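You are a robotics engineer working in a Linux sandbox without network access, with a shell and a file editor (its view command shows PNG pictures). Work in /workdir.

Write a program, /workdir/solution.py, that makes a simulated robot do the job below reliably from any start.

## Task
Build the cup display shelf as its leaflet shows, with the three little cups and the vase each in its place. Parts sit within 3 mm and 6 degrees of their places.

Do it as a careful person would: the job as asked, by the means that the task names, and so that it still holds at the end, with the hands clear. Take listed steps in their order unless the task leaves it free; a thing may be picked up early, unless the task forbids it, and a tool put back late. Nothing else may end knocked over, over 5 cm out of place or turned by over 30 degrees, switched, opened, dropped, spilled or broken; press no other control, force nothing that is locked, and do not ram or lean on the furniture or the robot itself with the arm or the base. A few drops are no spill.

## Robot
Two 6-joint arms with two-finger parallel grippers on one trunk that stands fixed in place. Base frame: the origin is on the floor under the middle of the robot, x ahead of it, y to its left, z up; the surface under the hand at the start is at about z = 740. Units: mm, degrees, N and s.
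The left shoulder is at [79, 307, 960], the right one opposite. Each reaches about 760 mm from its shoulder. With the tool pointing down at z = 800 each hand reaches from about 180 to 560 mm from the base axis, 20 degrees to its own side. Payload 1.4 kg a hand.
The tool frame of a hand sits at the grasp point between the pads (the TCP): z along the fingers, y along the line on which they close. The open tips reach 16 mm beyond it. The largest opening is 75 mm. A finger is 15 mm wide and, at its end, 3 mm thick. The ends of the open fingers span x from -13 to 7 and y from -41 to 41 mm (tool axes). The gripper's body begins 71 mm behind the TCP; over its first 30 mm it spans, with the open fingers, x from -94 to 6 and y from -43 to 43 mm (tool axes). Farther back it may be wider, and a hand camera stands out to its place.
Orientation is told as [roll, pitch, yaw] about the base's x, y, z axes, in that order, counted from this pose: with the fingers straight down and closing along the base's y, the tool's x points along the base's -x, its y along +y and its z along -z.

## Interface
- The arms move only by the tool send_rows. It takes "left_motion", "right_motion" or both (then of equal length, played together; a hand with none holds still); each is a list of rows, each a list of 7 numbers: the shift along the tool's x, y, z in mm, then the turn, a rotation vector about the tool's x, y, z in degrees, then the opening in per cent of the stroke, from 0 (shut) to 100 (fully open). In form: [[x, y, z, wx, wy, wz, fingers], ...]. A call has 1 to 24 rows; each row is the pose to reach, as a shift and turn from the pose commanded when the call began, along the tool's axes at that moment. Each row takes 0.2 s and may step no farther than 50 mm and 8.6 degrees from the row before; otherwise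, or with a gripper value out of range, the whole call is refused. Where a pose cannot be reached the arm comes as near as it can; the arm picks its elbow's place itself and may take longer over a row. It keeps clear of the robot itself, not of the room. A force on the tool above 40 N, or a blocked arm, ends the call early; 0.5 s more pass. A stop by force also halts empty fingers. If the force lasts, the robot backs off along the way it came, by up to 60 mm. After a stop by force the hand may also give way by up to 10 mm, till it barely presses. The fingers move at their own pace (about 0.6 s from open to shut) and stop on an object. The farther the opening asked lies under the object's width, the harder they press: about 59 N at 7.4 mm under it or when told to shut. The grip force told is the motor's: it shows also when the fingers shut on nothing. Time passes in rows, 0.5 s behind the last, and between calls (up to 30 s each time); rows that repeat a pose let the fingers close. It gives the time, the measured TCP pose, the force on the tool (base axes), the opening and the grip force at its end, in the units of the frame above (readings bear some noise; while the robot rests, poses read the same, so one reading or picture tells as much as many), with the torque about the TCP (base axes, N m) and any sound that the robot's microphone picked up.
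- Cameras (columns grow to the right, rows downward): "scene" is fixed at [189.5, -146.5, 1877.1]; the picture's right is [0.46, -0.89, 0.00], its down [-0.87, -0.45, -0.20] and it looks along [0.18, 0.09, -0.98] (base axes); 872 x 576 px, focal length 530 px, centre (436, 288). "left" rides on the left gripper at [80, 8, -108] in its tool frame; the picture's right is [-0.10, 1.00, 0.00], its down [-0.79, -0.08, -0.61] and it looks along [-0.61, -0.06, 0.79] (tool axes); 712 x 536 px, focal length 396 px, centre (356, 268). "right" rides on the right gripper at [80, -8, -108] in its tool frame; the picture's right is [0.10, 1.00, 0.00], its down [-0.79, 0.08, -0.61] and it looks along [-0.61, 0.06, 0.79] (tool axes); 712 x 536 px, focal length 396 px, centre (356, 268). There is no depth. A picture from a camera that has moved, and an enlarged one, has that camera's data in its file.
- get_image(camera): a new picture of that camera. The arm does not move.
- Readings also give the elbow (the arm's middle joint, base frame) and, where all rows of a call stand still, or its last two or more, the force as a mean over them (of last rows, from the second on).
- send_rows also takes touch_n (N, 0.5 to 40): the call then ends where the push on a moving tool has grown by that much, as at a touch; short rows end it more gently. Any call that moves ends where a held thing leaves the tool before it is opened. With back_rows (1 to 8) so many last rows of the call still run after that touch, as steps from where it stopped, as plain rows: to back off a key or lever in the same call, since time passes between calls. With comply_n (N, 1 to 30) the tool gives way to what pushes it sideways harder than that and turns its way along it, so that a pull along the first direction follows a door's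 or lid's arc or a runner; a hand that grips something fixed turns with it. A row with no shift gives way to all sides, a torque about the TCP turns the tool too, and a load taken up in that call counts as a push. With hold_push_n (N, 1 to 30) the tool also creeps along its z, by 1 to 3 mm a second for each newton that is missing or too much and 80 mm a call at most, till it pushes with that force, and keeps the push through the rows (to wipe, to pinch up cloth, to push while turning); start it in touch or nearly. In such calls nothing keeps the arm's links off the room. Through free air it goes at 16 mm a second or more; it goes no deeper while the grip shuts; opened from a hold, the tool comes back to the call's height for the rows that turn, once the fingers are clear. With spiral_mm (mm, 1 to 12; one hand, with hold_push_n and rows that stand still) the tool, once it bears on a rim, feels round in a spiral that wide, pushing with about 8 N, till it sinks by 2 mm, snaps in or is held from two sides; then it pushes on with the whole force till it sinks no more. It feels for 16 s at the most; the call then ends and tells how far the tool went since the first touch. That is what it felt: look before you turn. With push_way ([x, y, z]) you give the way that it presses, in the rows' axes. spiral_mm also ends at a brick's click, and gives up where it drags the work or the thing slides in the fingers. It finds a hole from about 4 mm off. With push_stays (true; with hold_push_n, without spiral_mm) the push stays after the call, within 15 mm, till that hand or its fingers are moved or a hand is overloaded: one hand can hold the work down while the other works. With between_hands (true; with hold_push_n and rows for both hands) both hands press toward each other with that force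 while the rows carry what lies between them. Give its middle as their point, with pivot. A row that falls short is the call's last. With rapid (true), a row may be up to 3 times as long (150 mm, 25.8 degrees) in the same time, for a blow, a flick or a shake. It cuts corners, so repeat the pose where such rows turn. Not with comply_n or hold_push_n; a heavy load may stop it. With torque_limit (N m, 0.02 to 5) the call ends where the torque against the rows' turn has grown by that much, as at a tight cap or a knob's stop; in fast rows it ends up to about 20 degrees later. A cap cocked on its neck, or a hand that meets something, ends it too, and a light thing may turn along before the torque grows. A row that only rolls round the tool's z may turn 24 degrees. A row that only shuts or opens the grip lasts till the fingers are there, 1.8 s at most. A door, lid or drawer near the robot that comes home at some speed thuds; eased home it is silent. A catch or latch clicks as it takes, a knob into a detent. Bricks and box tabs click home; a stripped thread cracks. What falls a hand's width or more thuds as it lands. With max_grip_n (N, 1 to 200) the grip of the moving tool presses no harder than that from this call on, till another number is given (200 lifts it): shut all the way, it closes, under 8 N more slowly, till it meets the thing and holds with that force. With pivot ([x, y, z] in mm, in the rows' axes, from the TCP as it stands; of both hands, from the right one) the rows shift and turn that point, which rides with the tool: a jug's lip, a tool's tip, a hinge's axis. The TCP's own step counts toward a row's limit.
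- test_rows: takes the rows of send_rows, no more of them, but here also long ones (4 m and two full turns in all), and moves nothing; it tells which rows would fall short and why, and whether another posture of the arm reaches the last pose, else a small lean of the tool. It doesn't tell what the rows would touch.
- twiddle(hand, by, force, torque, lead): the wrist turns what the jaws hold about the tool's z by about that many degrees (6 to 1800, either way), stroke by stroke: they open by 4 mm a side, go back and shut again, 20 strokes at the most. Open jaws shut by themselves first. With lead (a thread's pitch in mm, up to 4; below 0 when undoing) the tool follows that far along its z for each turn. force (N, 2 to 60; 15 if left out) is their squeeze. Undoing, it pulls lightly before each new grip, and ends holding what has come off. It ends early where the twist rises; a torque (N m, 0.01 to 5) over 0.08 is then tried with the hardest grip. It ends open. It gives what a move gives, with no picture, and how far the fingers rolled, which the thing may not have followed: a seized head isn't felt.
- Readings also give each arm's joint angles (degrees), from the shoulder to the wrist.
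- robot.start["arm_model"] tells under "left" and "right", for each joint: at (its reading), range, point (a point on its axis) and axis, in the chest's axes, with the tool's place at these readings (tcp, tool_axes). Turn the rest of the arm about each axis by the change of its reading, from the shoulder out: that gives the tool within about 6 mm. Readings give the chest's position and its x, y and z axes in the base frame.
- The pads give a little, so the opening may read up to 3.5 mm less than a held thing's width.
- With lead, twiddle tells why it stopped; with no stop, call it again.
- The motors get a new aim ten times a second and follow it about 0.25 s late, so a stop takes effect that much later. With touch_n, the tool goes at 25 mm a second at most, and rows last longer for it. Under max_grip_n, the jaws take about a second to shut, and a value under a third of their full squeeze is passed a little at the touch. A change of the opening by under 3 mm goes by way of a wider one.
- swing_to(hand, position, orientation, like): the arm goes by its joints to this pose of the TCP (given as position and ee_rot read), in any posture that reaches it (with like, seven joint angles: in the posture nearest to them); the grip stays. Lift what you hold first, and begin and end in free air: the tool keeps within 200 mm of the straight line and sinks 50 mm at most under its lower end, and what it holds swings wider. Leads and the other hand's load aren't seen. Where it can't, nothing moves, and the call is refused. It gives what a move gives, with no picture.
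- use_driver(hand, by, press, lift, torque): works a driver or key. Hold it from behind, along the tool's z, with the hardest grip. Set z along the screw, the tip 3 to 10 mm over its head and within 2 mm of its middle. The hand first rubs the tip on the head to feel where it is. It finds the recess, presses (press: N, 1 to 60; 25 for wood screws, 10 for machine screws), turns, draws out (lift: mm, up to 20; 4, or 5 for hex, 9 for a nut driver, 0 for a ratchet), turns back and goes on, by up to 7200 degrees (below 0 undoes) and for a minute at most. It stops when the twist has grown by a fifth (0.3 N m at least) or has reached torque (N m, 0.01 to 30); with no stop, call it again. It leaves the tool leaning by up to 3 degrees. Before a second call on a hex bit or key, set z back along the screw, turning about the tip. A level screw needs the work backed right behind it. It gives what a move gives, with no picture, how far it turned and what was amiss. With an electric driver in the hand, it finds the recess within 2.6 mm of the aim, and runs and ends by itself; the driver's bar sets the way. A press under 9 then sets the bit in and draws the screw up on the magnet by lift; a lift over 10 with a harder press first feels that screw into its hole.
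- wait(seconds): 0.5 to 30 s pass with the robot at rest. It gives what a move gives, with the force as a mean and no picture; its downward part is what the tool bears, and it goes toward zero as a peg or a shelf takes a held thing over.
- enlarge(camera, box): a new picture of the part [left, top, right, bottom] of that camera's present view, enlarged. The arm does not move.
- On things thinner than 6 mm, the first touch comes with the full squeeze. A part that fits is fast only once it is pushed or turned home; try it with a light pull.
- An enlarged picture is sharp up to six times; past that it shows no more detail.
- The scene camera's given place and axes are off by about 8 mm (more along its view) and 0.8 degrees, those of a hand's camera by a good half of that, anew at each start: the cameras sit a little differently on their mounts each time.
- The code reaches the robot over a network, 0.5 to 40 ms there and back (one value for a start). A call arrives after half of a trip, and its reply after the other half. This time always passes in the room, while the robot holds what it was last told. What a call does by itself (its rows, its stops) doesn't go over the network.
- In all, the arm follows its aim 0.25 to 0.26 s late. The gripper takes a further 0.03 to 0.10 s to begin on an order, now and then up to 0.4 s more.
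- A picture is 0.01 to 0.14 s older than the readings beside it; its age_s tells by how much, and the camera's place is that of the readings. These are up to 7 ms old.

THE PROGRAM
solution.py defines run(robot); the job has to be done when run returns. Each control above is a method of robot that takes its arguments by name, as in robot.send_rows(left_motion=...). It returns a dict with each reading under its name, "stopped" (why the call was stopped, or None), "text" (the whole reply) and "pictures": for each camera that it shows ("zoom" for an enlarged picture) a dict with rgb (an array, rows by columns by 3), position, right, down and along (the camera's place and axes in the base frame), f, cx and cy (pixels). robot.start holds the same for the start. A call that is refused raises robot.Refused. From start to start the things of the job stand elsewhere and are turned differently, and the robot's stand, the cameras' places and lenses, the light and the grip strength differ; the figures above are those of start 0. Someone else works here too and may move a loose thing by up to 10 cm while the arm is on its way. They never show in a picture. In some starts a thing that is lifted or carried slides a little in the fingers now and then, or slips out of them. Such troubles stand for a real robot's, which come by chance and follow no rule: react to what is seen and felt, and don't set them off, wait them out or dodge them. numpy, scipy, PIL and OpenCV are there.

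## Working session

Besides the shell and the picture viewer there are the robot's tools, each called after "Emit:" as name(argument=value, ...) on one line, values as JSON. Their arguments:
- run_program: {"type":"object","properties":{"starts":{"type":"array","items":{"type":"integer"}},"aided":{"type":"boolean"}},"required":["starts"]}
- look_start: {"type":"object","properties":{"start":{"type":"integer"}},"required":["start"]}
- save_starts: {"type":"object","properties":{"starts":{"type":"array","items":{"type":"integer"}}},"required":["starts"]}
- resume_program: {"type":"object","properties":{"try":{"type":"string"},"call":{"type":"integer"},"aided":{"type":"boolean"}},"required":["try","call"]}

Start 0 reads:
time: 0.0
left_position: [295.1, 404.4, 958.8]
left_ee_rot: [0.2, 1.0, 0.6]
left_wrist_force: [-0.3, 0.5, -0.8]
left_moment: [-0.01, 0.02, -0.01]
left_grip_width: 75.0
left_gripper_force: 0.1
left_joint angles: [-20.3, 6.7, 0.0, 102.6, 71.7, 90.6, -19.6]
left_elbow: [108.1, 316.9, 1221.9]
right_position: [318.1, -232.8, 960.2]
right_ee_rot: [0.4, 0.1, 0.2]
right_wrist_force: [-0.5, 0.4, 0.1]
right_moment: [0.04, -0.03, 0.0]
right_grip_width: 75.0
right_gripper_force: 0.1
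right_joint angles: [12.3, 8.4, 0.0, 100.1, 71.5, 89.6, 12.1]
right_elbow: [117.1, -288.0, 1221.2]
chest position: [0.1, 0.3, 960.1]
chest axes: [[1.0, -0.0002, 0.0], [0.0002, 1.0, 0.0], [0.0, 0.0, 1.0]]
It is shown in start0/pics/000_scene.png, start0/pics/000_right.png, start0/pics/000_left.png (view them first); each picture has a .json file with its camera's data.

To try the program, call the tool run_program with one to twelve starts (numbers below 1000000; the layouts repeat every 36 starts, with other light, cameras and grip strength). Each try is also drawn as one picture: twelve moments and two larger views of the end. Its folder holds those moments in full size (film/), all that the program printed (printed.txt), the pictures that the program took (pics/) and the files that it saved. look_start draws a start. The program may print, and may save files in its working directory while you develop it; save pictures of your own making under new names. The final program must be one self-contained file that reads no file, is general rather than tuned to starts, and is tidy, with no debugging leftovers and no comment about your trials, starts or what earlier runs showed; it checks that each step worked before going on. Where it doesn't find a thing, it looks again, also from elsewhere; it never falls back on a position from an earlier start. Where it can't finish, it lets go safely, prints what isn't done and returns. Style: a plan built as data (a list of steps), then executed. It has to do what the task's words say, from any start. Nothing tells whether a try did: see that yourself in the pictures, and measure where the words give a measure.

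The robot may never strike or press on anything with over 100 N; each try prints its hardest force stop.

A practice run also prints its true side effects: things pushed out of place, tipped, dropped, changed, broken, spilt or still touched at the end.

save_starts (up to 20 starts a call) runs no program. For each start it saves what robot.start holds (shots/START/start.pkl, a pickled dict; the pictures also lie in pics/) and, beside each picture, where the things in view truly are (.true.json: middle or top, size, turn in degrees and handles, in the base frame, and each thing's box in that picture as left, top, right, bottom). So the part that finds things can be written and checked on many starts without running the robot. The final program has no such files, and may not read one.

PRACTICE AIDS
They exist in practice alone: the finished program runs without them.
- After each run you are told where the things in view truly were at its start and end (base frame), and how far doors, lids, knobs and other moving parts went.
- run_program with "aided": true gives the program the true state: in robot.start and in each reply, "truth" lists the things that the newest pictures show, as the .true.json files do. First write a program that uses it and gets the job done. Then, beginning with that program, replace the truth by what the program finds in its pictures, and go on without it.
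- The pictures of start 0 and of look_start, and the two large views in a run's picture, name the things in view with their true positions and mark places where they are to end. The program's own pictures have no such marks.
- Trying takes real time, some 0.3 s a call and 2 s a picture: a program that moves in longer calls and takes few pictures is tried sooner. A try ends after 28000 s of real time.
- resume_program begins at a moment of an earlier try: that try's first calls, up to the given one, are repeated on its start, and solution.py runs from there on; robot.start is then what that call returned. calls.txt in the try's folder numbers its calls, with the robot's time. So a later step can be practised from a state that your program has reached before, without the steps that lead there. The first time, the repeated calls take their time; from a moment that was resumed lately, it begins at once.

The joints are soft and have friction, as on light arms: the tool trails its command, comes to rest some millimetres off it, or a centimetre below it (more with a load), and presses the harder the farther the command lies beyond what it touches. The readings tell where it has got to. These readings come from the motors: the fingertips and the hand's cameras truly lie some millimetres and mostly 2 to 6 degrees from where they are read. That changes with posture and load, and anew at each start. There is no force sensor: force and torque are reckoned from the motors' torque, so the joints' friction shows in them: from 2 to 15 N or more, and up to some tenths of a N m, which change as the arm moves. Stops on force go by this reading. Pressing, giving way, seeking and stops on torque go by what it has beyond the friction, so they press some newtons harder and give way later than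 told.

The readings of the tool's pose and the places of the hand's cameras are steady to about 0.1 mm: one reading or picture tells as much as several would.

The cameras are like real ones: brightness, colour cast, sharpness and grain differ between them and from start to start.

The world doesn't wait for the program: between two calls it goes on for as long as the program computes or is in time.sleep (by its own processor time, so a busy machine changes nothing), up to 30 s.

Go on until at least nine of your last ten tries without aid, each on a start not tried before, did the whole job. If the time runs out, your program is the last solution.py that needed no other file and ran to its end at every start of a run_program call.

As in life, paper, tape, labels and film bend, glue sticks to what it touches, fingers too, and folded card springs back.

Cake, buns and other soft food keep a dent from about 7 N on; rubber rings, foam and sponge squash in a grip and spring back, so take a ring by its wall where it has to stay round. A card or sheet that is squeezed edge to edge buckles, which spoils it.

```bash
cd /workdir; ls -laR . | head -50; cat start0/pics/*.json; nproc; free -g; python3 -c "import numpy, scipy, cv2, PIL; print(numpy.__version__, scipy.__version__, cv2.__version__, PIL.__version__)"; python3 --version
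```

```text
.:
total 16
drwxr-xr-x  4 agent agent 4096 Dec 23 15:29 .
drwxr-xr-x 22 root  root  4096 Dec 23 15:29 ..
drwxr-xr-x  2 agent agent 4096 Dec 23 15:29 pics
drwxr-xr-x  3 agent agent 4096 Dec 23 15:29 start0

./pics:
total 8
drwxr-xr-x 2 agent agent 4096 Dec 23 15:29 .
drwxr-xr-x 4 agent agent 4096 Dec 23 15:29 ..

./start0:
total 12
drwxr-xr-x 3 agent agent 4096 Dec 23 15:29 .
drwxr-xr-x 4 agent agent 4096 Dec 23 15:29 ..
drwxr-xr-x 2 agent agent 4096 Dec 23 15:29 pics

./start0/pics:
total 1732
drwxr-xr-x 2 agent agent   4096 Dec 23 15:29 .
drwxr-xr-x 3 agent agent   4096 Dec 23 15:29 ..
-rw-r--r-- 1 agent agent    197 Jan  1  1970 000_left.json
-rw-r--r-- 1 agent agent 449689 Jan  1  1970 000_left.png
-rw-r--r-- 1 agent agent    196 Jan  1  1970 000_right.json
-rw-r--r-- 1 agent agent 479383 Jan  1  1970 000_right.png
-rw-r--r-- 1 agent agent    197 Jan  1  1970 000_scene.json
-rw-r--r-- 1 agent agent 818889 Jan  1  1970 000_scene.png
{"position": [217.4, 411.0, 1068.6], "right": [0.0865, 0.9962, 0.0021], "down": [0.7977, -0.0705, 0.5989], "along": [0.5968, -0.0502, -0.8009], "f": 396.5, "cx": 356.0, "cy": 268.0, "age_s": 0.044}{"position": [239.3, -241.6, 1068.8], "right": [-0.1015, 0.9949, 0.0069], "down": [0.7872, 0.0761, 0.612], "along": [0.6083, 0.0675, -0.7908], "f": 396.5, "cx": 356.0, "cy": 268.0, "age_s": 0.051}{"position": [189.5, -146.5, 1877.1], "right": [0.4604, -0.8877, 0.0], "down": [-0.8693, -0.4509, -0.2026], "along": [0.1798, 0.0933, -0.9793], "f": 530.3, "cx": 436.0, "cy": 288.0, "age_s": 0.024}2
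               total        used        free      shared  buff/cache   available
Mem:               3           0           3           0           0           3
Swap:              0           0           0
2.3.5 1.16.1 4.12.0 12.3.0
Python 3.13.15
```

View /workdir/start0/pics/000_scene.png

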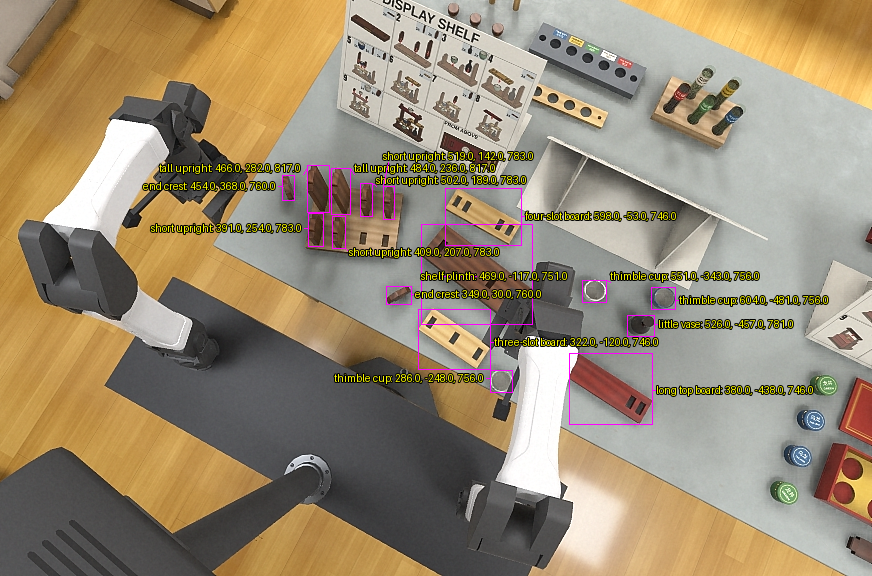

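View /workdir/start0/pics/000_right.png

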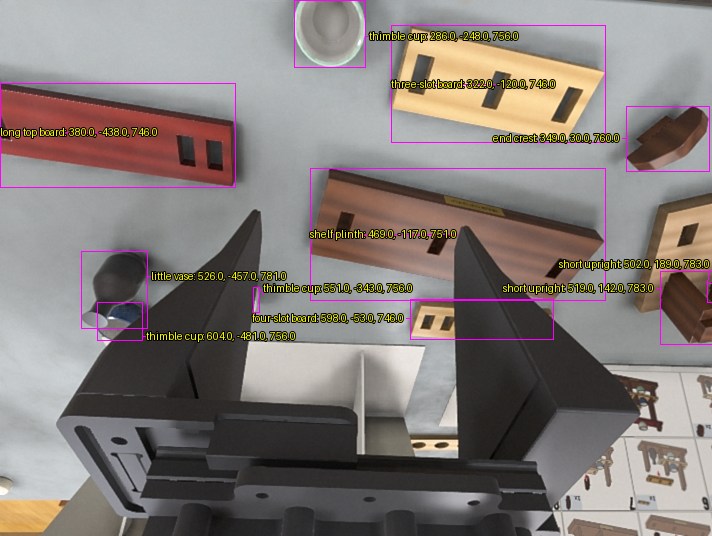

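View /workdir/start0/pics/000_left.png

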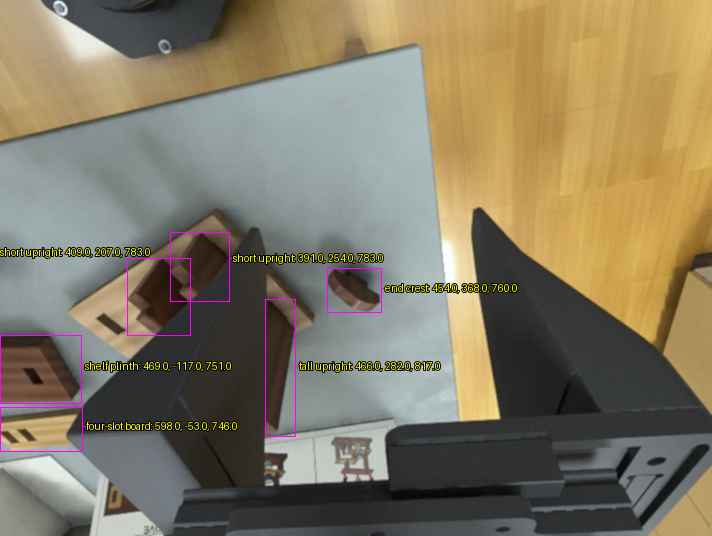

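```bash
cd /workdir; cat > solution.py <<'EOF'
import pickle, numpy as np
from PIL import Image
def run(robot):
    s = robot.start
    for k,v in s.items():
        if k!='pictures': print(k, ':', v)
    print(dir(robot))
    for i,box in enumerate([[330,0,560,180],[335,0,450,90],[430,10,550,100],[335,60,450,150],[430,80,545,180],[270,140,420,270],[400,170,560,390]]):
        r = robot.enlarge(camera='scene', box=box)
        p = r['pictures']['zoom']
        print({k:v for k,v in p.items() if k!='rgb'}, p['rgb'].shape)
        print(r['text'][:600])
EOF
```

```text
(no output)
```

Emit:
run_program(starts=[0], aided=true)

```text
start 0: the program ran to its end; ended at 0 s after 7 calls; force stops 0; side effects: none; picture: runs/001_start0/film.png
truly, at the start (base frame, mm): shelf plinth middle [469.0, -117.0, 751.0], turned -101.0 degrees; short upright middle [391.0, 254.0, 783.0], turned -69.0 degrees; short upright middle [409.0, 207.0, 783.0], turned -69.0 degrees; tall upright middle [466.0, 282.0, 817.0], turned -69.0 degrees; short upright middle [502.0, 189.0, 783.0], turned -69.0 degrees; tall upright middle [484.0, 236.0, 817.0], turned -69.0 degrees; short upright middle [519.0, 142.0, 783.0], turned -69.0 degrees; four-slot board middle [598.0, -53.0, 746.0], turned -93.0 degrees; three-slot board middle [322.0, -120.0, 746.0], turned -97.0 degrees; long top board middle [380.0, -438.0, 746.0], turned 84.0 degrees; end crest middle [454.0, 368.0, 760.0], turned 132.0 degrees; end crest middle [349.0, 30.0, 760.0], turned -123.0 degrees; thimble cup middle [286.0, -248.0, 756.0], turned -85.0 degrees; little vase middle [526.0, -457.0, 781.0], turned 121.0 degrees; thimble cup middle [604.0, -481.0, 756.0], turned 176.0 degrees; thimble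 cup middle [551.0, -343.0, 756.0], turned 178.0 degrees
truly, at the end (base frame, mm): shelf plinth middle [469.0, -117.0, 751.0], turned -101.0 degrees; short upright middle [391.0, 254.0, 783.0], turned -69.0 degrees; short upright middle [409.0, 207.0, 783.0], turned -69.0 degrees; tall upright middle [466.0, 282.0, 817.0], turned -69.0 degrees; short upright middle [502.0, 189.0, 783.0], turned -69.0 degrees; tall upright middle [484.0, 236.0, 817.0], turned -69.0 degrees; short upright middle [519.0, 142.0, 783.0], turned -69.0 degrees; four-slot board middle [598.0, -53.0, 746.0], turned -93.0 degrees; three-slot board middle [322.0, -120.0, 746.0], turned -97.0 degrees; long top board middle [380.0, -438.0, 746.0], turned 84.0 degrees; end crest middle [454.0, 368.0, 760.0], turned 132.0 degrees; end crest middle [349.0, 30.0, 760.0], turned -123.0 degrees; thimble cup middle [286.0, -248.0, 756.0], turned -85.0 degrees; little vase middle [526.0, -457.0, 781.0], turned 121.0 degrees; thimble cup middle [604.0, -481.0, 756.0], turned 176.0 degrees; thimble cup middle [551.0, -343.0, 756.0], turned 178.0 degrees
_', '__delattr__', '__dict__', '__dir__', '__doc__', '__eq__', '__firstlineno__', '__format__', '__ge__', '__getattr__', '__getattribute__', '__getstate__', '__gt__', '__hash__', '__init__', '__init_subclass__', '__le__', '__lt__', '__module__', '__ne__', '__new__', '__reduce__', '__reduce_ex__', '__repr__', '__setattr__', '__sizeof__', '__static_attributes__', '__str__', '__subclasshook__', '__weakref__', '_answer', '_n', 'start']
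{'position': array([ 189.5, -146.5, 1877.1]), 'right': array([ 0.4604, -0.8877,  0.    ]), 'down': array([-0.8693, -0.4509, -0.2026]), 'along': array([ 0.1798,  0.0933, -0.9793]), 'f': 1697.1, 'cx': 407.2, 'cy': 921.6, 'age_s': 0.04} (576, 872, 3)
3.20 times; it has an f, cx and cy of its own
{'position': array([ 189.5, -146.5, 1877.1]), 'right': array([ 0.4604, -0.8877,  0.    ]), 'down': array([-0.8693, -0.4509, -0.2026]), 'along': array([ 0.1798,  0.0933, -0.9793]), 'f': 3394.1, 'cx': 714.4, 'cy': 1843.2, 'age_s': 0.05} (576, 872, 3)
6.40 times; it has an f, cx and cy of its own
{'position': array([ 189.5, -146.5, 1877.1]), 'right': array([ 0.4604, -0.8877,  0.    ]), 'down': array([-0.8693, -0.4509, -0.2026]), 'along': array([ 0.1798,  0.0933, -0.9793]), 'f': 3394.1, 'cx': 90.4, 'cy': 1779.2, 'age_s': 0.047} (576, 872, 3)
6.40 times; it has an f, cx and cy of its own
{'position': array([ 189.5, -146.5, 1877.1]), 'right': array([ 0.4604, -0.8877,  0.    ]), 'down': array([-0.8693, -0.4509, -0.2026]), 'along': array([ 0.1798,  0.0933, -0.9793]), 'f': 3394.1, 'cx': 714.4, 'cy': 1459.2, 'age_s': 0.043} (576, 872, 3)
6.40 times; it has an f, cx and cy of its own
{'position': array([ 189.5, -146.5, 1877.1]), 'right': array([ 0.4604, -0.8877,  0.    ]), 'down': array([-0.8693, -0.4509, -0.2026]), 'along': array([ 0.1798,  0.0933, -0.9793]), 'f': 3054.7, 'cx': 139.4, 'cy': 1198.1, 'age_s': 0.03} (576, 872, 3)
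5.76 times; it has an f, cx and cy of its own
{'position': array([ 189.5, -146.5, 1877.1]), 'right': array([ 0.4604, -0.8877,  0.    ]), 'down': array([-0.8693, -0.4509, -0.2026]), 'along': array([ 0.1798,  0.0933, -0.9793]), 'f': 2349.8, 'cx': 839.2, 'cy': 655.8, 'age_s': 0.05} (576, 872, 3)
4.43 times; it has an f, cx and cy of its own
{'position': array([ 189.5, -146.5, 1877.1]), 'right': array([ 0.4604, -0.8877,  0.    ]), 'down': array([-0.8693, -0.4509, -0.2026]), 'along': array([ 0.1798,  0.0933, -0.9793]), 'f': 1388.5, 'cx': 320.8, 'cy': 308.9, 'age_s': 0.046} (576, 872, 3)
2.62 times; it has an f, cx and cy of its own
```

Emit:
save_starts(starts=[0,1,2,3,4,5,6,7,8,9,10,11,12,13,14,15,16,17])

```text
shots/0: start.pkl, pics/000_scene.true.json, pics/000_right.true.json, pics/000_left.true.json
shots/1: start.pkl, pics/000_scene.true.json, pics/000_right.true.json, pics/000_left.true.json
shots/2: start.pkl, pics/000_scene.true.json, pics/000_right.true.json, pics/000_left.true.json
shots/3: start.pkl, pics/000_scene.true.json, pics/000_right.true.json, pics/000_left.true.json
shots/4: start.pkl, pics/000_scene.true.json, pics/000_right.true.json, pics/000_left.true.json
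shots/5: start.pkl, pics/000_scene.true.json, pics/000_right.true.json, pics/000_left.true.json
shots/6: start.pkl, pics/000_scene.true.json, pics/000_right.true.json, pics/000_left.true.json
shots/7: start.pkl, pics/000_scene.true.json, pics/000_right.true.json, pics/000_left.true.json
shots/8: start.pkl, pics/000_scene.true.json, pics/000_right.true.json, pics/000_left.true.json
shots/9: start.pkl, pics/000_scene.true.json, pics/000_right.true.json, pics/000_left.true.json
shots/10: start.pkl, pics/000_scene.true.json, pics/000_right.true.json, pics/000_left.true.json
shots/11: start.pkl, pics/000_scene.true.json, pics/000_right.true.json, pics/000_left.true.json
shots/12: start.pkl, pics/000_scene.true.json, pics/000_right.true.json, pics/000_left.true.json
shots/13: start.pkl, pics/000_scene.true.json, pics/000_right.true.json, pics/000_left.true.json
shots/14: start.pkl, pics/000_scene.true.json, pics/000_right.true.json, pics/000_left.true.json
shots/15: start.pkl, pics/000_scene.true.json, pics/000_right.true.json, pics/000_left.true.json
shots/16: start.pkl, pics/000_scene.true.json, pics/000_right.true.json, pics/000_left.true.json
shots/17: start.pkl, pics/000_scene.true.json, pics/000_right.true.json, pics/000_left.true.json
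```

```bash
cd /workdir; ls -R runs/001_start0; cat runs/001_start0/printed.txt | head -40 | cut -c1-6000; cat shots/0/pics/000_scene.true.json
```

```text
runs/001_start0:
calls.txt
film
film.png
pics
printed.txt
solution.py

runs/001_start0/film:
00_0s.png
01_0s.png
02_0s.png
03_0s.png
04_0s.png
05_0s.png
06_0s.png
07_0s.png
08_0s.png
09_0s.png
10_0s.png
11_0s.png

runs/001_start0/pics:
000_left.json
000_left.png
000_right.json
000_right.png
000_scene.json
000_scene.png
001_zoom.json
001_zoom.png
002_zoom.json
002_zoom.png
003_zoom.json
003_zoom.png
004_zoom.json
004_zoom.png
005_zoom.json
005_zoom.png
006_zoom.json
006_zoom.png
007_zoom.json
007_zoom.png
stopped : None
text : time: 0.0
left_position: [295.1, 404.4, 958.8]
left_ee_rot: [0.2, 1.0, 0.6]
left_wrist_force: [-0.3, 0.5, -0.8]
left_moment: [-0.01, 0.02, -0.01]
left_grip_width: 75.0
left_gripper_force: 0.1
left_joint angles: [-20.3, 6.7, 0.0, 102.6, 71.7, 90.6, -19.6]
left_elbow: [108.1, 316.9, 1221.9]
right_position: [318.1, -232.8, 960.2]
right_ee_rot: [0.4, 0.1, 0.2]
right_wrist_force: [-0.5, 0.4, 0.1]
right_moment: [0.04, -0.03, 0.0]
right_grip_width: 75.0
right_gripper_force: 0.1
right_joint angles: [12.3, 8.4, 0.0, 100.1, 71.5, 89.6, 12.1]
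right_elbow: [117.1, -288.0, 1221.2]
chest position: [0.1, 0.3, 960.1]
chest axes: [[1.0, -0.0002, 0.0], [0.0002, 1.0, 0.0], [0.0, 0.0, 1.0]]
time : 0.0
left_position : [295.1, 404.4, 958.8]
left_ee_rot : [0.2, 1.0, 0.6]
left_wrist_force : [-0.3, 0.5, -0.8]
left_moment : [-0.01, 0.02, -0.01]
left_grip_width : 75.0
left_gripper_force : 0.1
left_joint angles : [-20.3, 6.7, 0.0, 102.6, 71.7, 90.6, -19.6]
left_elbow : [108.1, 316.9, 1221.9]
right_position : [318.1, -232.8, 960.2]
right_ee_rot : [0.4, 0.1, 0.2]
right_wrist_force : [-0.5, 0.4, 0.1]
right_moment : [0.04, -0.03, 0.0]
right_grip_width : 75.0
right_gripper_force : 0.1
right_joint angles : [12.3, 8.4, 0.0, 100.1, 71.5, 89.6, 12.1]
right_elbow : [117.1, -288.0, 1221.2]
chest position : [0.1, 0.3, 960.1]
chest axes : [[1.0, -0.0002, 0.0], [0.0002, 1.0, 0.0], [0.0, 0.0, 1.0]]
truth : [{'name': 'shelf plinth', 'centre': [469.0, -117.0, 751.0], 'size': [280.0, 88.0, 22.0], 'yaw': -101.0, 'tilt': 0, 'foot_top_z': [740.0, 762.0]}, {'name': 'short upright', 'centre': [391.0, 254.0, 783.0], 'size': [12.0, 56.0, 77.0], 'yaw': -69.0, 'tilt': 0, 'foot_top_z': [745.0, 822.0]}, {'name': 'short upright', 'centre': [409.0, 207.0, 783.0], 'size': [12.0, 56.0, 77.0], 'yaw': -69.0, 'tilt': 0, 'foot_top_z': [745.0, 822.0]}, {'name': 'tall upright', 'centre': [466.0, 282.0, 817.0], 'size': [12.0, 56.0, 144.0], 'yaw': -69.0, 'tilt': 0, 'foot_top_z': [745.0, 889.0]}, {'name': 'short upright', 'centre': [502.0, 189.0, 783.0], 'size': [12.0, 56.0, 77.0], 'yaw': -69.0, 'tilt': 0, 'foot_top_z': [745.0, 822.0]}, {'name': 'tall upright', 'centre': [484.0, 236.0, 817.0], 'size': [12.0, 56.0, 144.0], 'yaw': -69.0, 'tilt': 0, 'foot_top_z': [745.0, 889.0]}, {'name': 'short upright', 'centre': [519.0, 142.0, 783.0], 'size': [12.0, 56.0, 77.0], 'yaw':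 -69.0, 'tilt': 0, 'foot_top_z': [745.0, 822.0]}, {'name': 'four-slot board', 'centre': [598.0, -53.0, 746.0], 'size': [165.0, 56.0, 12.0], 'yaw': -93.0, 'tilt': 0, 'foot_top_z': [740.0, 752.0]}, {'name': 'three-slot board', 'centre': [322.0, -120.0, 746.0], 'size': [150.0, 56.0, 12.0], 'yaw': -97.0, 'tilt': 0, 'foot_top_z': [740.0, 752.0]}, {'name': 'long top board', 'centre': [380.0, -438.0, 746.0], 'size': [219.0, 56.0, 12.0], 'yaw': 84.0, 'tilt': 0, 'foot_top_z': [740.0, 752.0]}, {'name': 'end crest', 'centre': [454.0, 368.0, 760.0], 'size': [12.0, 56.0, 40.0], 'yaw': 132.0, 'tilt': 0, 'foot_top_z': [740.0, 780.0]}, {'name': 'end crest', 'centre': [349.0, 30.0, 760.0], 'size': [12.0, 56.0, 40.0], 'yaw': -123.0, 'tilt': 0, 'foot_top_z': [740.0, 780.0]}, {'name': 'thimble cup', 'centre': [286.0, -248.0, 756.0], 'size': [46.0, 44.0, 32.0], 'yaw': -85.0, 'tilt': 0, 'foot_top_z': [740.0, 772.0]}, {'name': 'little vase', 'centre': [526.0, -457.0, 781.0], 'size': [42.0, 42.0, 82.0], 'yaw': 121.0, 'tilt': 0, 'foot_top_z': [740.0, 822.0]}, {'name': 'thimble cup', 'centre': [604.0, -481.0, 756.0], 'size': [46.0, 44.0, 32.0], 'yaw': 176.0, 'tilt': 0, 'foot_top_z': [740.0, 772.0]}, {'name': 'thimble cup', 'centre': [551.0, -343.0, 756.0], 'size': [46.0, 44.0, 32.0], 'yaw': 178.0, 'tilt': 0, 'foot_top_z': [740.0, 772.0]}]
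{"time_s": 0.0, "things": [{"name": "shelf plinth", "centre": [469.0, -117.0, 751.0], "size": [280.0, 88.0, 22.0], "yaw": -101.0, "tilt": 0, "foot_top_z": [740.0, 762.0], "box": [421, 224, 532, 324]}, {"name": "short upright", "centre": [391.0, 254.0, 783.0], "size": [12.0, 56.0, 77.0], "yaw": -69.0, "tilt": 0, "foot_top_z": [745.0, 822.0], "box": [308, 213, 323, 246]}, {"name": "short upright", "centre": [409.0, 207.0, 783.0], "size": [12.0, 56.0, 77.0], "yaw": -69.0, "tilt": 0, "foot_top_z": [745.0, 822.0], "box": [332, 216, 345, 248]}, {"name": "tall upright", "centre": [466.0, 282.0, 817.0], "size": [12.0, 56.0, 144.0], "yaw": -69.0, "tilt": 0, "foot_top_z": [745.0, 889.0], "box": [307, 165, 329, 212]}, {"name": "short upright", "centre": [502.0, 189.0, 783.0], "size": [12.0, 56.0, 77.0], "yaw": -69.0, "tilt": 0, "foot_top_z": [745.0, 822.0], "box": [360, 183, 372, 216]}, {"name": "tall upright", "centre": [484.0, 236.0, 817.0], "size": [12.0, 56.0, 144.0], "yaw": -69.0, "tilt": 0, "foot_top_z": [745.0, 889.0], "box": [331, 168, 350, 214]}, {"name": "short upright", "centre": [519.0, 142.0, 783.0], "size": [12.0, 56.0, 77.0], "yaw": -69.0, "tilt": 0, "foot_top_z": [745.0, 822.0], "box": [383, 186, 394, 219]}, {"name": "four-slot board", "centre": [598.0, -53.0, 746.0], "size": [165.0, 56.0, 12.0], "yaw": -93.0, "tilt": 0, "foot_top_z": [740.0, 752.0], "box": [445, 188, 521, 245]}, {"name": "three-slot board", "centre": [322.0, -120.0, 746.0], "size": [150.0, 56.0, 12.0], "yaw": -97.0, "tilt": 0, "foot_top_z": [740.0, 752.0], "box": [418, 309, 490, 369]}, {"name": "long top board", "centre": [380.0, -438.0, 746.0], "size": [219.0, 56.0, 12.0], "yaw": 84.0, "tilt": 0, "foot_top_z": [740.0, 752.0], "box": [569, 353, 652, 424]}, {"name": "end crest", "centre": [454.0, 368.0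, 760.0], "size": [12.0, 56.0, 40.0], "yaw": 132.0, "tilt": 0, "foot_top_z": [740.0, 780.0], "box": [282, 175, 294, 200]}, {"name": "end crest", "centre": [349.0, 30.0, 760.0], "size": [12.0, 56.0, 40.0], "yaw": -123.0, "tilt": 0, "foot_top_z": [740.0, 780.0], "box": [386, 286, 411, 304]}, {"name": "thimble cup", "centre": [286.0, -248.0, 756.0], "size": [46.0, 44.0, 32.0], "yaw": -85.0, "tilt": 0, "foot_top_z": [740.0, 772.0], "box": [490, 370, 512, 392]}, {"name": "little vase", "centre": [526.0, -457.0, 781.0], "size": [42.0, 42.0, 82.0], "yaw": 121.0, "tilt": 0, "foot_top_z": [740.0, 822.0], "box": [627, 315, 654, 336]}, {"name": "thimble cup", "centre": [604.0, -481.0, 756.0], "size": [46.0, 44.0, 32.0], "yaw": 176.0, "tilt": 0, "foot_top_z": [740.0, 772.0], "box": [651, 287, 675, 309]}, {"name": "thimble cup", "centre": [551.0, -343.0, 756.0], "size": [46.0, 44.0, 32.0], "yaw": 178.0, "tilt": 0, "foot_top_z": [740.0, 772.0], "box": [582, 280, 606, 302]}]}
```

View /workdir/runs/001_start0/pics/001_zoom.png

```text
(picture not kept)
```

View /workdir/runs/001_start0/pics/002_zoom.png

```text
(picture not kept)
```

View /workdir/runs/001_start0/pics/003_zoom.png

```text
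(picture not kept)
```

View /workdir/runs/001_start0/pics/004_zoom.png

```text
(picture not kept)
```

View /workdir/runs/001_start0/pics/005_zoom.png

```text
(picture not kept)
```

View /workdir/runs/001_start0/pics/006_zoom.png

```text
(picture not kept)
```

View /workdir/runs/001_start0/film.png

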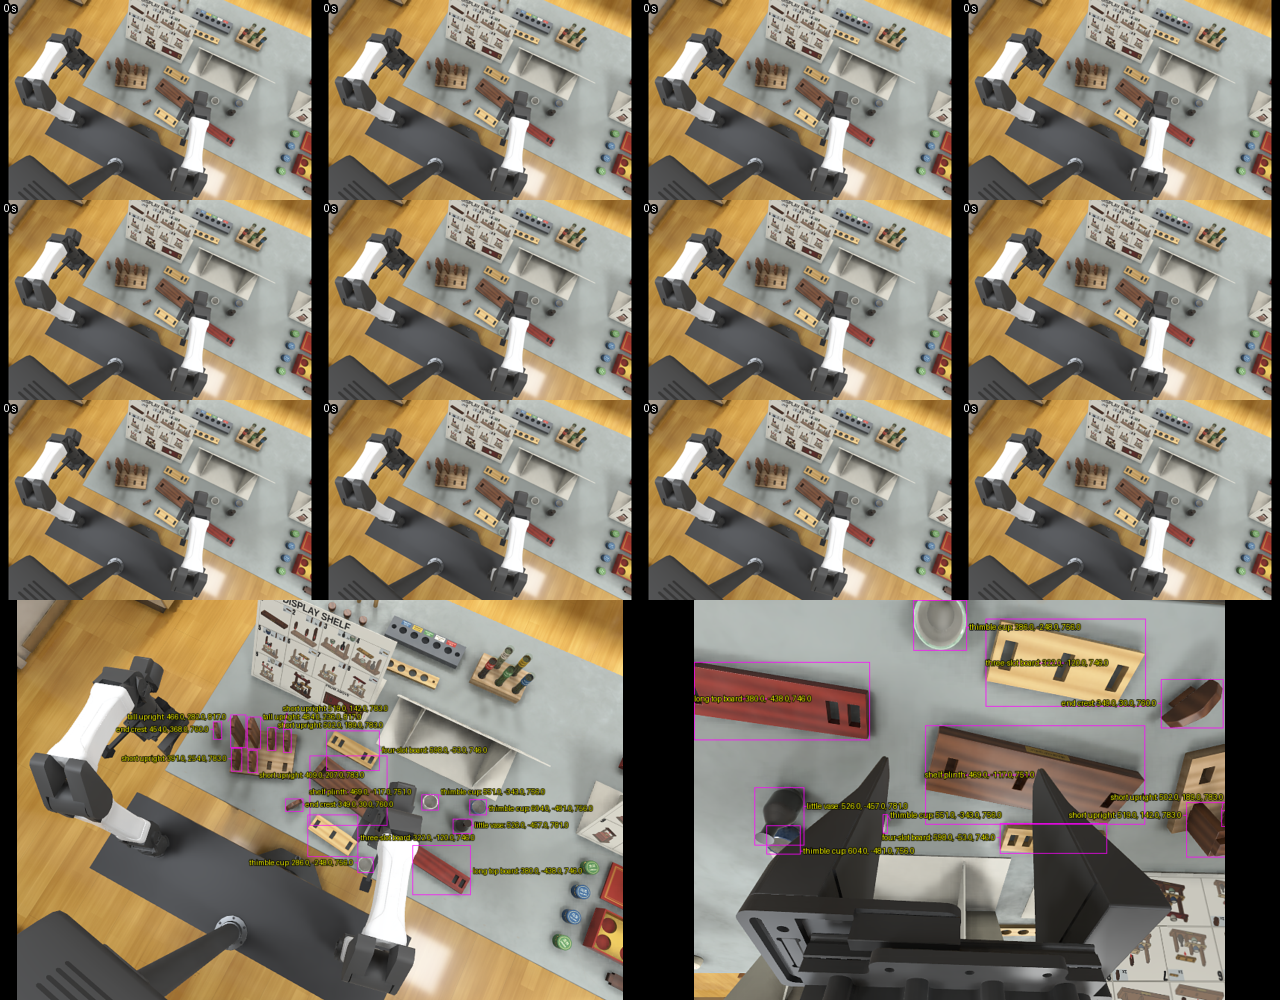

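```bash
cd /workdir; cat > mont.py <<'EOF'
import sys
from PIL import Image, ImageDraw
def mont(files, out, cols=2, scale=1.0, labels=None):
    ims=[Image.open(f).convert('RGB') if isinstance(f,str) else Image.fromarray(f) for f in files]
    w=max(i.width for i in ims); h=max(i.height for i in ims)
    w=int(w*scale);h=int(h*scale)
    rows=(len(ims)+cols-1)//cols
    M=Image.new('RGB',(w*cols,h*rows))
    for k,i in enumerate(ims):
        i=i.resize((int(i.width*scale),int(i.height*scale)),Image.LANCZOS)
        if labels: ImageDraw.Draw(i).text((4,4),str(labels[k]),fill=(255,0,0))
        M.paste(i,((k%cols)*w,(k//cols)*h))
    M.save(out)
if __name__=='__main__':
    mont(sys.argv[4:],sys.argv[1],int(sys.argv[2]),float(sys.argv[3]),[f[-30:] for f in sys.argv[4:]])
EOF
mkdir -p tmp; python3 mont.py tmp/m1.png 2 0.9 shots/{1,2,3,4,5,6}/pics/000_scene.png;python3 mont.py tmp/m2.png 2 0.9 shots/{7,8,9,10,11,12}/pics/000_scene.png
python3 - <<'EOF'
import json,pickle
for s in range(18):
    d=pickle.load(open(f'/workdir/shots/{s}/start.pkl','rb'))
    t=json.load(open(f'/workdir/shots/{s}/pics/000_scene.true.json'))['things']
    print(s, d['left_position'], d['right_position'], d['chest position'], d['pictures']['scene']['position'], d['pictures']['scene']['f'],len(t))
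    print('   ', '; '.join(f"{x['name'][:5]} {int(x['centre'][0])},{int(x['centre'][1])},{int(x['centre'][2])} {int(x['yaw'])} L{int(max(x['size']))}" for x in t))
print(d.keys()); print(d['arm_model'])
EOF
```

```text
0 [295.1, 404.4, 958.8] [318.1, -232.8, 960.2] [0.1, 0.3, 960.1] [ 189.5 -146.5 1877.1] 530.3 16
    shelf 469,-117,751 -101 L280; short 391,254,783 -69 L77; short 409,207,783 -69 L77; tall  466,282,817 -69 L144; short 502,189,783 -69 L77; tall  484,236,817 -69 L144; short 519,142,783 -69 L77; four- 598,-53,746 -93 L165; three 322,-120,746 -97 L150; long  380,-438,746 84 L219; end c 454,368,760 132 L56; end c 349,30,760 -123 L56; thimb 286,-248,756 -85 L46; littl 526,-457,781 121 L82; thimb 604,-481,756 176 L46; thimb 551,-343,756 178 L46
1 [311.8, 111.9, 961.2] [300.9, -143.6, 960.2] [0.1, -0.0, 960.0] [-305.8  932.7 2183. ] 791.3 16
    shelf 324,-43,751 -95 L280; short 321,338,783 -85 L77; short 325,288,783 -85 L77; tall  400,345,817 -85 L144; short 409,245,783 -85 L77; tall  405,295,817 -85 L144; short 413,195,783 -85 L77; four- 509,48,746 -96 L165; three 458,-217,746 -63 L150; long  340,-456,746 56 L219; end c 422,50,760 172 L56; thimb 213,4,756 -71 L46; littl 214,-267,781 -179 L82; thimb 217,-84,756 109 L46; thimb 347,-282,756 143 L46; slott 367,267,748 -85 L200
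2 [301.3, 394.3, 958.2] [321.1, -228.3, 1010.9] [-0.0, 0.1, 960.0] [ -101.5 -1084.9  1710.2] 791.3 16
    shelf 486,-129,751 -103 L280; short 465,247,783 -95 L77; short 461,198,783 -95 L77; tall  545,240,817 -95 L144; short 536,141,783 -95 L77; tall  540,191,817 -95 L144; short 532,91,783 -95 L77; four- 636,2,746 -97 L165; three 640,-205,746 -102 L150; long  400,-543,746 101 L219; end c 368,150,760 -160 L56; end c 531,284,762 46 L56; thimb 358,-253,756 144 L46; littl 502,-415,781 34 L82; thimb 540,-495,756 -105 L46; thimb 591,-347,756 37 L46
3 [275.5, 442.5, 1008.8] [326.4, -220.7, 960.5] [-0.0, -0.0, 959.9] [ -21.3  -20.9 2169.1] 791.3 16
    shelf 381,5,751 -86 L280; short 374,362,783 -87 L77; short 377,312,783 -87 L77; tall  454,367,817 -87 L144; short 459,267,783 -87 L77; tall  457,317,817 -87 L144; short 462,217,783 -87 L77; four- 567,155,746 -84 L165; three 530,-53,746 -71 L150; long  327,-277,746 113 L219; end c 507,431,760 78 L56; end c 282,316,760 179 L56; thimb 543,-373,756 46 L46; littl 448,-403,781 -37 L82; thimb 271,-109,756 163 L46; thimb 434,-226,756 91 L46
4 [291.2, 410.6, 958.5] [328.2, -217.9, 960.7] [0.0, 0.1, 959.6] [ 194.7 -224.2 1851.2] 539.9 16
    shelf 469,-44,751 -95 L280; short 395,349,783 -91 L77; short 395,299,783 -91 L77; tall  475,349,817 -91 L144; short 474,249,783 -91 L77; tall  475,299,817 -91 L144; short 474,199,783 -91 L77; four- 585,80,746 -90 L165; three 340,-118,746 116 L150; long  330,-338,746 -91 L219; end c 567,387,760 -65 L56; end c 348,32,760 -74 L56; thimb 502,-476,756 142 L46; littl 551,-371,781 96 L82; thimb 604,-139,756 86 L46; thimb 438,-395,756 -25 L46
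5 [268.7, 455.5, 958.2] [301.3, -138.0, 1005.7] [-0.2, 0.1, 960.1] [ 171.3  922.  1807.6] 791.3 16
    shelf 467,37,751 121 L280; short 485,375,783 -90 L77; short 485,325,783 -90 L77; tall  565,375,817 -90 L144; short 565,275,783 -90 L77; tall  565,325,817 -90 L144; short 565,225,783 -90 L77; four- 650,60,746 -89 L165; three 650,-127,746 -87 L150; long  436,-305,746 80 L219; end c 383,253,760 51 L56; end c 528,453,760 -81 L56; thimb 577,-164,756 -99 L46; littl 640,-251,781 58 L82; thimb 555,-486,756 -84 L46; thimb 578,-341,756 124 L46
6 [292.1, 160.1, 1019.4] [268.0, -65.0, 995.3] [-0.0, 0.0, 960.0] [  75.3  757.5 1977.4] 791.3 16
    shelf 410,0,751 -90 L280; short 304,343,783 -79 L77; short 314,294,783 -79 L77; tall  383,358,817 -79 L144; short 402,260,783 -79 L77; tall  392,309,817 -79 L144; short 411,211,783 -79 L77; four- 532,145,746 -99 L165; three 532,-266,746 -106 L150; long  266,-238,746 -93 L219; end c 404,464,760 62 L56; end c 515,322,760 -93 L56; thimb 515,-109,756 -155 L46; littl 385,-258,781 129 L82; thimb 316,-426,756 -40 L46; thimb 299,-15,756 136 L46
7 [294.6, 404.3, 960.9] [322.1, -227.7, 961.2] [-0.2, -0.1, 959.9] [ 255.   483.4 1732.6] 750.7 16
    shelf 404,-81,751 -87 L280; short 504,256,783 -86 L77; short 508,206,783 -86 L77; tall  584,262,817 -86 L144; short 591,162,783 -86 L77; tall  588,212,817 -86 L144; short 595,113,783 -86 L77; four- 585,-24,746 -92 L165; three 510,-202,746 -90 L150; long  357,-357,746 -74 L219; end c 308,34,760 -5 L56; end c 418,164,760 -59 L56; thimb 585,-329,756 -17 L46; littl 593,-582,781 87 L82; thimb 555,-451,756 -58 L46; slott 550,184,748 -86 L200
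8 [279.0, 442.5, 957.8] [324.7, -222.6, 960.7] [-0.1, -0.1, 959.9] [  32.1  858.5 1095.4] 791.3 16
    shelf 486,-42,751 -88 L280; short 489,398,783 -92 L77; short 487,348,783 -92 L77; tall  568,395,817 -92 L144; short 565,295,783 -92 L77; tall  567,345,817 -92 L144; short 563,246,783 -92 L77; four- 603,83,746 -94 L165; three 592,-100,746 -88 L150; long  351,-172,746 91 L219; end c 386,37,760 -59 L56; end c 348,360,760 113 L56; thimb 559,-310,756 -83 L46; littl 479,-440,781 -42 L82; thimb 472,-289,756 -99 L46; thimb 349,-434,756 151 L46
9 [324.0, 84.1, 961.2] [318.6, -232.0, 960.9] [-0.1, -0.1, 960.1] [-531.4 1020.4 1901.9] 791.3 16
    shelf 397,-32,751 -78 L280; short 415,374,783 -95 L77; short 411,324,783 -95 L77; tall  495,368,817 -95 L144; short 487,268,783 -95 L77; tall  491,318,817 -95 L144; short 483,218,783 -95 L77; four- 527,18,746 -89 L165; three 533,-164,746 -82 L150; long  356,-378,746 -86 L219; end c 274,229,760 156 L56; end c 576,181,760 -55 L56; thimb 267,-218,756 -81 L46; littl 479,-502,781 -145 L82; thimb 442,-224,756 76 L46; thimb 444,-305,756 -89 L46
10 [284.2, 426.9, 957.7] [321.6, -228.4, 997.5] [0.2, 0.0, 960.1] [ 200.4  121.9 1848.3] 573.8 16
    shelf 415,-19,751 -91 L280; short 360,379,783 -80 L77; short 369,329,783 -80 L77; tall  439,392,817 -80 L144; short 457,294,783 -80 L77; tall  448,343,817 -80 L144; short 465,245,783 -80 L77; four- 550,91,746 -91 L165; three 532,-93,746 -96 L150; long  284,-336,746 -103 L219; end c 257,264,760 157 L56; end c 602,345,760 -136 L56; thimb 487,-426,756 14 L46; littl 445,-313,781 -74 L82; thimb 288,-158,756 -160 L46; thimb 528,-331,756 103 L46
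11 [277.3, 439.4, 958.2] [294.3, -154.9, 996.4] [-0.0, 0.1, 959.9] [  31.4 -235.6 2173.3] 683.4 16
    shelf 423,-55,751 91 L280; short 456,423,783 -104 L77; short 443,375,783 -104 L77; tall  533,403,817 -104 L144; short 508,306,783 -104 L77; tall  521,355,817 -104 L144; short 496,258,783 -104 L77; four- 530,78,746 -89 L165; three 523,-166,746 -96 L150; long  276,-271,746 -92 L219; end c 258,90,760 -131 L56; end c 318,356,760 -76 L56; thimb 296,-108,756 165 L46; littl 481,-309,781 48 L82; thimb 391,-300,756 153 L46; thimb 352,-475,756 -151 L46
12 [289.7, 415.7, 987.0] [313.8, -238.5, 960.9] [-0.1, -0.0, 960.0] [ 113.8 -818.3 1910.9] 738.6 16
    shelf 449,-84,751 40 L280; short 443,309,783 -94 L77; short 439,260,783 -94 L77; tall  522,303,817 -94 L144; short 515,204,783 -94 L77; tall  519,253,817 -94 L144; short 511,154,783 -94 L77; four- 635,30,746 -90 L165; three 640,-146,746 -89 L150; long  359,-357,746 94 L219; end c 362,405,760 -86 L56; end c 651,198,760 -143 L56; thimb 509,-375,756 83 L46; littl 518,-451,781 -144 L82; thimb 600,-431,756 122 L46; thimb 493,-263,756 1 L46
13 [311.9, 111.3, 960.6] [303.7, -137.1, 959.9] [-0.1, -0.0, 960.0] [ 268.1  773.9 1453.1] 791.3 16
    shelf 458,-40,751 -87 L280; short 352,356,783 -56 L77; short 380,315,783 -56 L77; tall  418,401,817 -56 L144; short 475,318,783 -56 L77; tall  447,360,817 -56 L144; short 503,277,783 -56 L77; four- 602,91,746 -93 L165; three 568,-106,746 -98 L150; long  444,-501,746 -52 L219; end c 334,59,760 121 L56; end c 622,240,760 -177 L56; thimb 353,-261,756 173 L46; littl 441,-255,781 -145 L82; thimb 577,-269,756 113 L46; thimb 361,-30,756 -14 L46
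14 [267.5, 54.2, 961.7] [324.9, -222.6, 982.7] [0.1, 0.1, 959.9] [ 206.5  124.2 1827.8] 632.1 16
    shelf 408,-89,751 -85 L280; short 323,304,783 -96 L77; short 318,254,783 -96 L77; tall  402,296,817 -96 L144; short 393,196,783 -96 L77; tall  398,246,817 -96 L144; short 388,146,783 -96 L77; four- 565,105,746 -112 L165; three 556,-175,746 -88 L150; long  270,-315,746 90 L219; end c 271,-25,760 -179 L56; end c 469,194,760 11 L56; thimb 442,-281,756 -53 L46; littl 541,-464,781 35 L82; thimb 353,-464,756 156 L46; thimb 437,-413,756 -34 L46
15 [290.5, 559.0, 962.1] [268.5, -51.0, 959.8] [-0.1, -0.2, 960.0] [-275.5 -692.  1885.9] 791.3 16
    shelf 402,63,751 -96 L280; short 267,494,783 -82 L77; short 274,444,783 -82 L77; tall  347,505,817 -82 L144; short 360,405,783 -82 L77; tall  353,455,817 -82 L144; short 367,356,783 -82 L77; four- 536,176,746 -99 L165; three 536,-80,746 94 L150; long  280,25,746 -101 L219; end c 542,380,760 -38 L56; end c 282,204,760 64 L56; thimb 536,-413,756 -14 L46; littl 390,-154,781 -15 L82; thimb 301,-191,756 -97 L46; thimb 462,-200,756 -166 L46
16 [283.1, 425.0, 990.9] [281.6, -177.5, 1021.6] [0.2, 0.1, 959.9] [ 359.5  616.  1649.4] 582.3 16
    shelf 497,-65,751 -86 L280; short 456,320,783 -103 L77; short 445,271,783 -103 L77; tall  534,302,817 -103 L144; short 512,205,783 -103 L77; tall  523,253,817 -103 L144; short 501,156,783 -103 L77; four- 623,-5,746 -81 L165; three 630,-262,746 -113 L150; long  441,-272,746 -179 L219; end c 538,442,760 -88 L56; end c 363,-60,760 37 L56; thimb 342,-172,756 176 L46; littl 401,-339,781 -173 L82; thimb 577,-457,756 -20 L46; thimb 427,-432,756 85 L46
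17 [294.7, 412.0, 958.3] [317.8, -234.2, 1005.4] [-0.0, 0.0, 960.0] [  81.4  412.9 1767.2] 781.6 16
    shelf 465,-65,751 -77 L280; short 416,304,783 -91 L77; short 415,254,783 -91 L77; tall  496,303,817 -91 L144; short 494,203,783 -91 L77; tall  495,253,817 -91 L144; short 494,153,783 -91 L77; four- 607,113,746 -100 L165; three 588,-154,746 -92 L150; long  453,-578,746 148 L219; end c 621,263,760 -115 L56; end c 306,100,760 83 L56; thimb 327,-166,756 -163 L46; littl 363,-279,781 109 L82; thimb 481,-331,756 -3 L46; thimb 552,-350,756 111 L46
dict_keys(['stopped', 'text', 'time', 'left_position', 'left_ee_rot', 'left_wrist_force', 'left_moment', 'left_grip_width', 'left_gripper_force', 'left_joint angles', 'left_elbow', 'right_position', 'right_ee_rot', 'right_wrist_force', 'right_moment', 'right_grip_width', 'right_gripper_force', 'right_joint angles', 'right_elbow', 'chest position', 'chest axes', 'pictures', 'arm_model'])
{'left': {'at': [-21.83, 6.79, 0.0, 102.4, 71.22, 90.33, -21.22], 'range': [[-148.0, 173.0], [-88.0, 118.0], [0.0, 0.0], [2.0, 175.0], [-88.0, 88.0], [2.0, 178.0], [-118.0, 118.0]], 'point': [[60.0, 300.0, -40.9], [78.6, 307.4, 0.0], [78.6, 307.4, 0.0], [107.6, 319.0, 262.1], [340.7, 412.4, 238.3], [376.8, 426.9, 164.0], [339.8, 412.3, 129.0]], 'axis': [[0.0, 0.0, -1.0], [-0.3719, 0.9283, 0.0], [0.0, 0.0, 0.0], [-0.3719, 0.9283, 0.0], [-0.3719, 0.9283, 0.0], [0.9283, 0.3719, -0.0072], [0.0088, -0.0026, 1.0]], 'slides': [False, False, False, False, False, False, False], 'tcp': [294.7, 412.2, -1.6], 'tool_axes': [[-0.9999, -0.0107, 0.0088], [-0.0107, 0.9999, 0.0027], [-0.0088, 0.0026, -1.0]]}, 'right': {'at': [12.13, 8.26, 0.0, 89.95, 81.79, 89.64, 11.89], 'range': [[-148.0, 173.0], [-88.0, 118.0], [0.0, 0.0], [2.0, 175.0], [-88.0, 88.0], [2.0, 178.0],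 [-118.0, 118.0]], 'point': [[60.0, -300.0, -40.9], [79.5, -295.8, 0.0], [79.5, -295.8, 0.0], [116.6, -287.8, 261.3], [362.1, -235.0, 285.6], [400.7, -226.7, 211.6], [362.1, -234.8, 176.3]], 'axis': [[0.0, 0.0, 1.0], [-0.2102, 0.9777, 0.0], [0.0, 0.0, 0.0], [-0.2102, 0.9777, 0.0], [-0.2102, 0.9777, 0.0], [-0.9777, -0.2102, 0.0], [-0.0013, 0.0061, -1.0]], 'slides': [False, False, False, False, False, False, False], 'tcp': [317.9, -234.2, 45.4], 'tool_axes': [[-1.0, -0.0043, 0.0013], [-0.0043, 1.0, 0.0061], [-0.0013, 0.0061, -1.0]]}}
```

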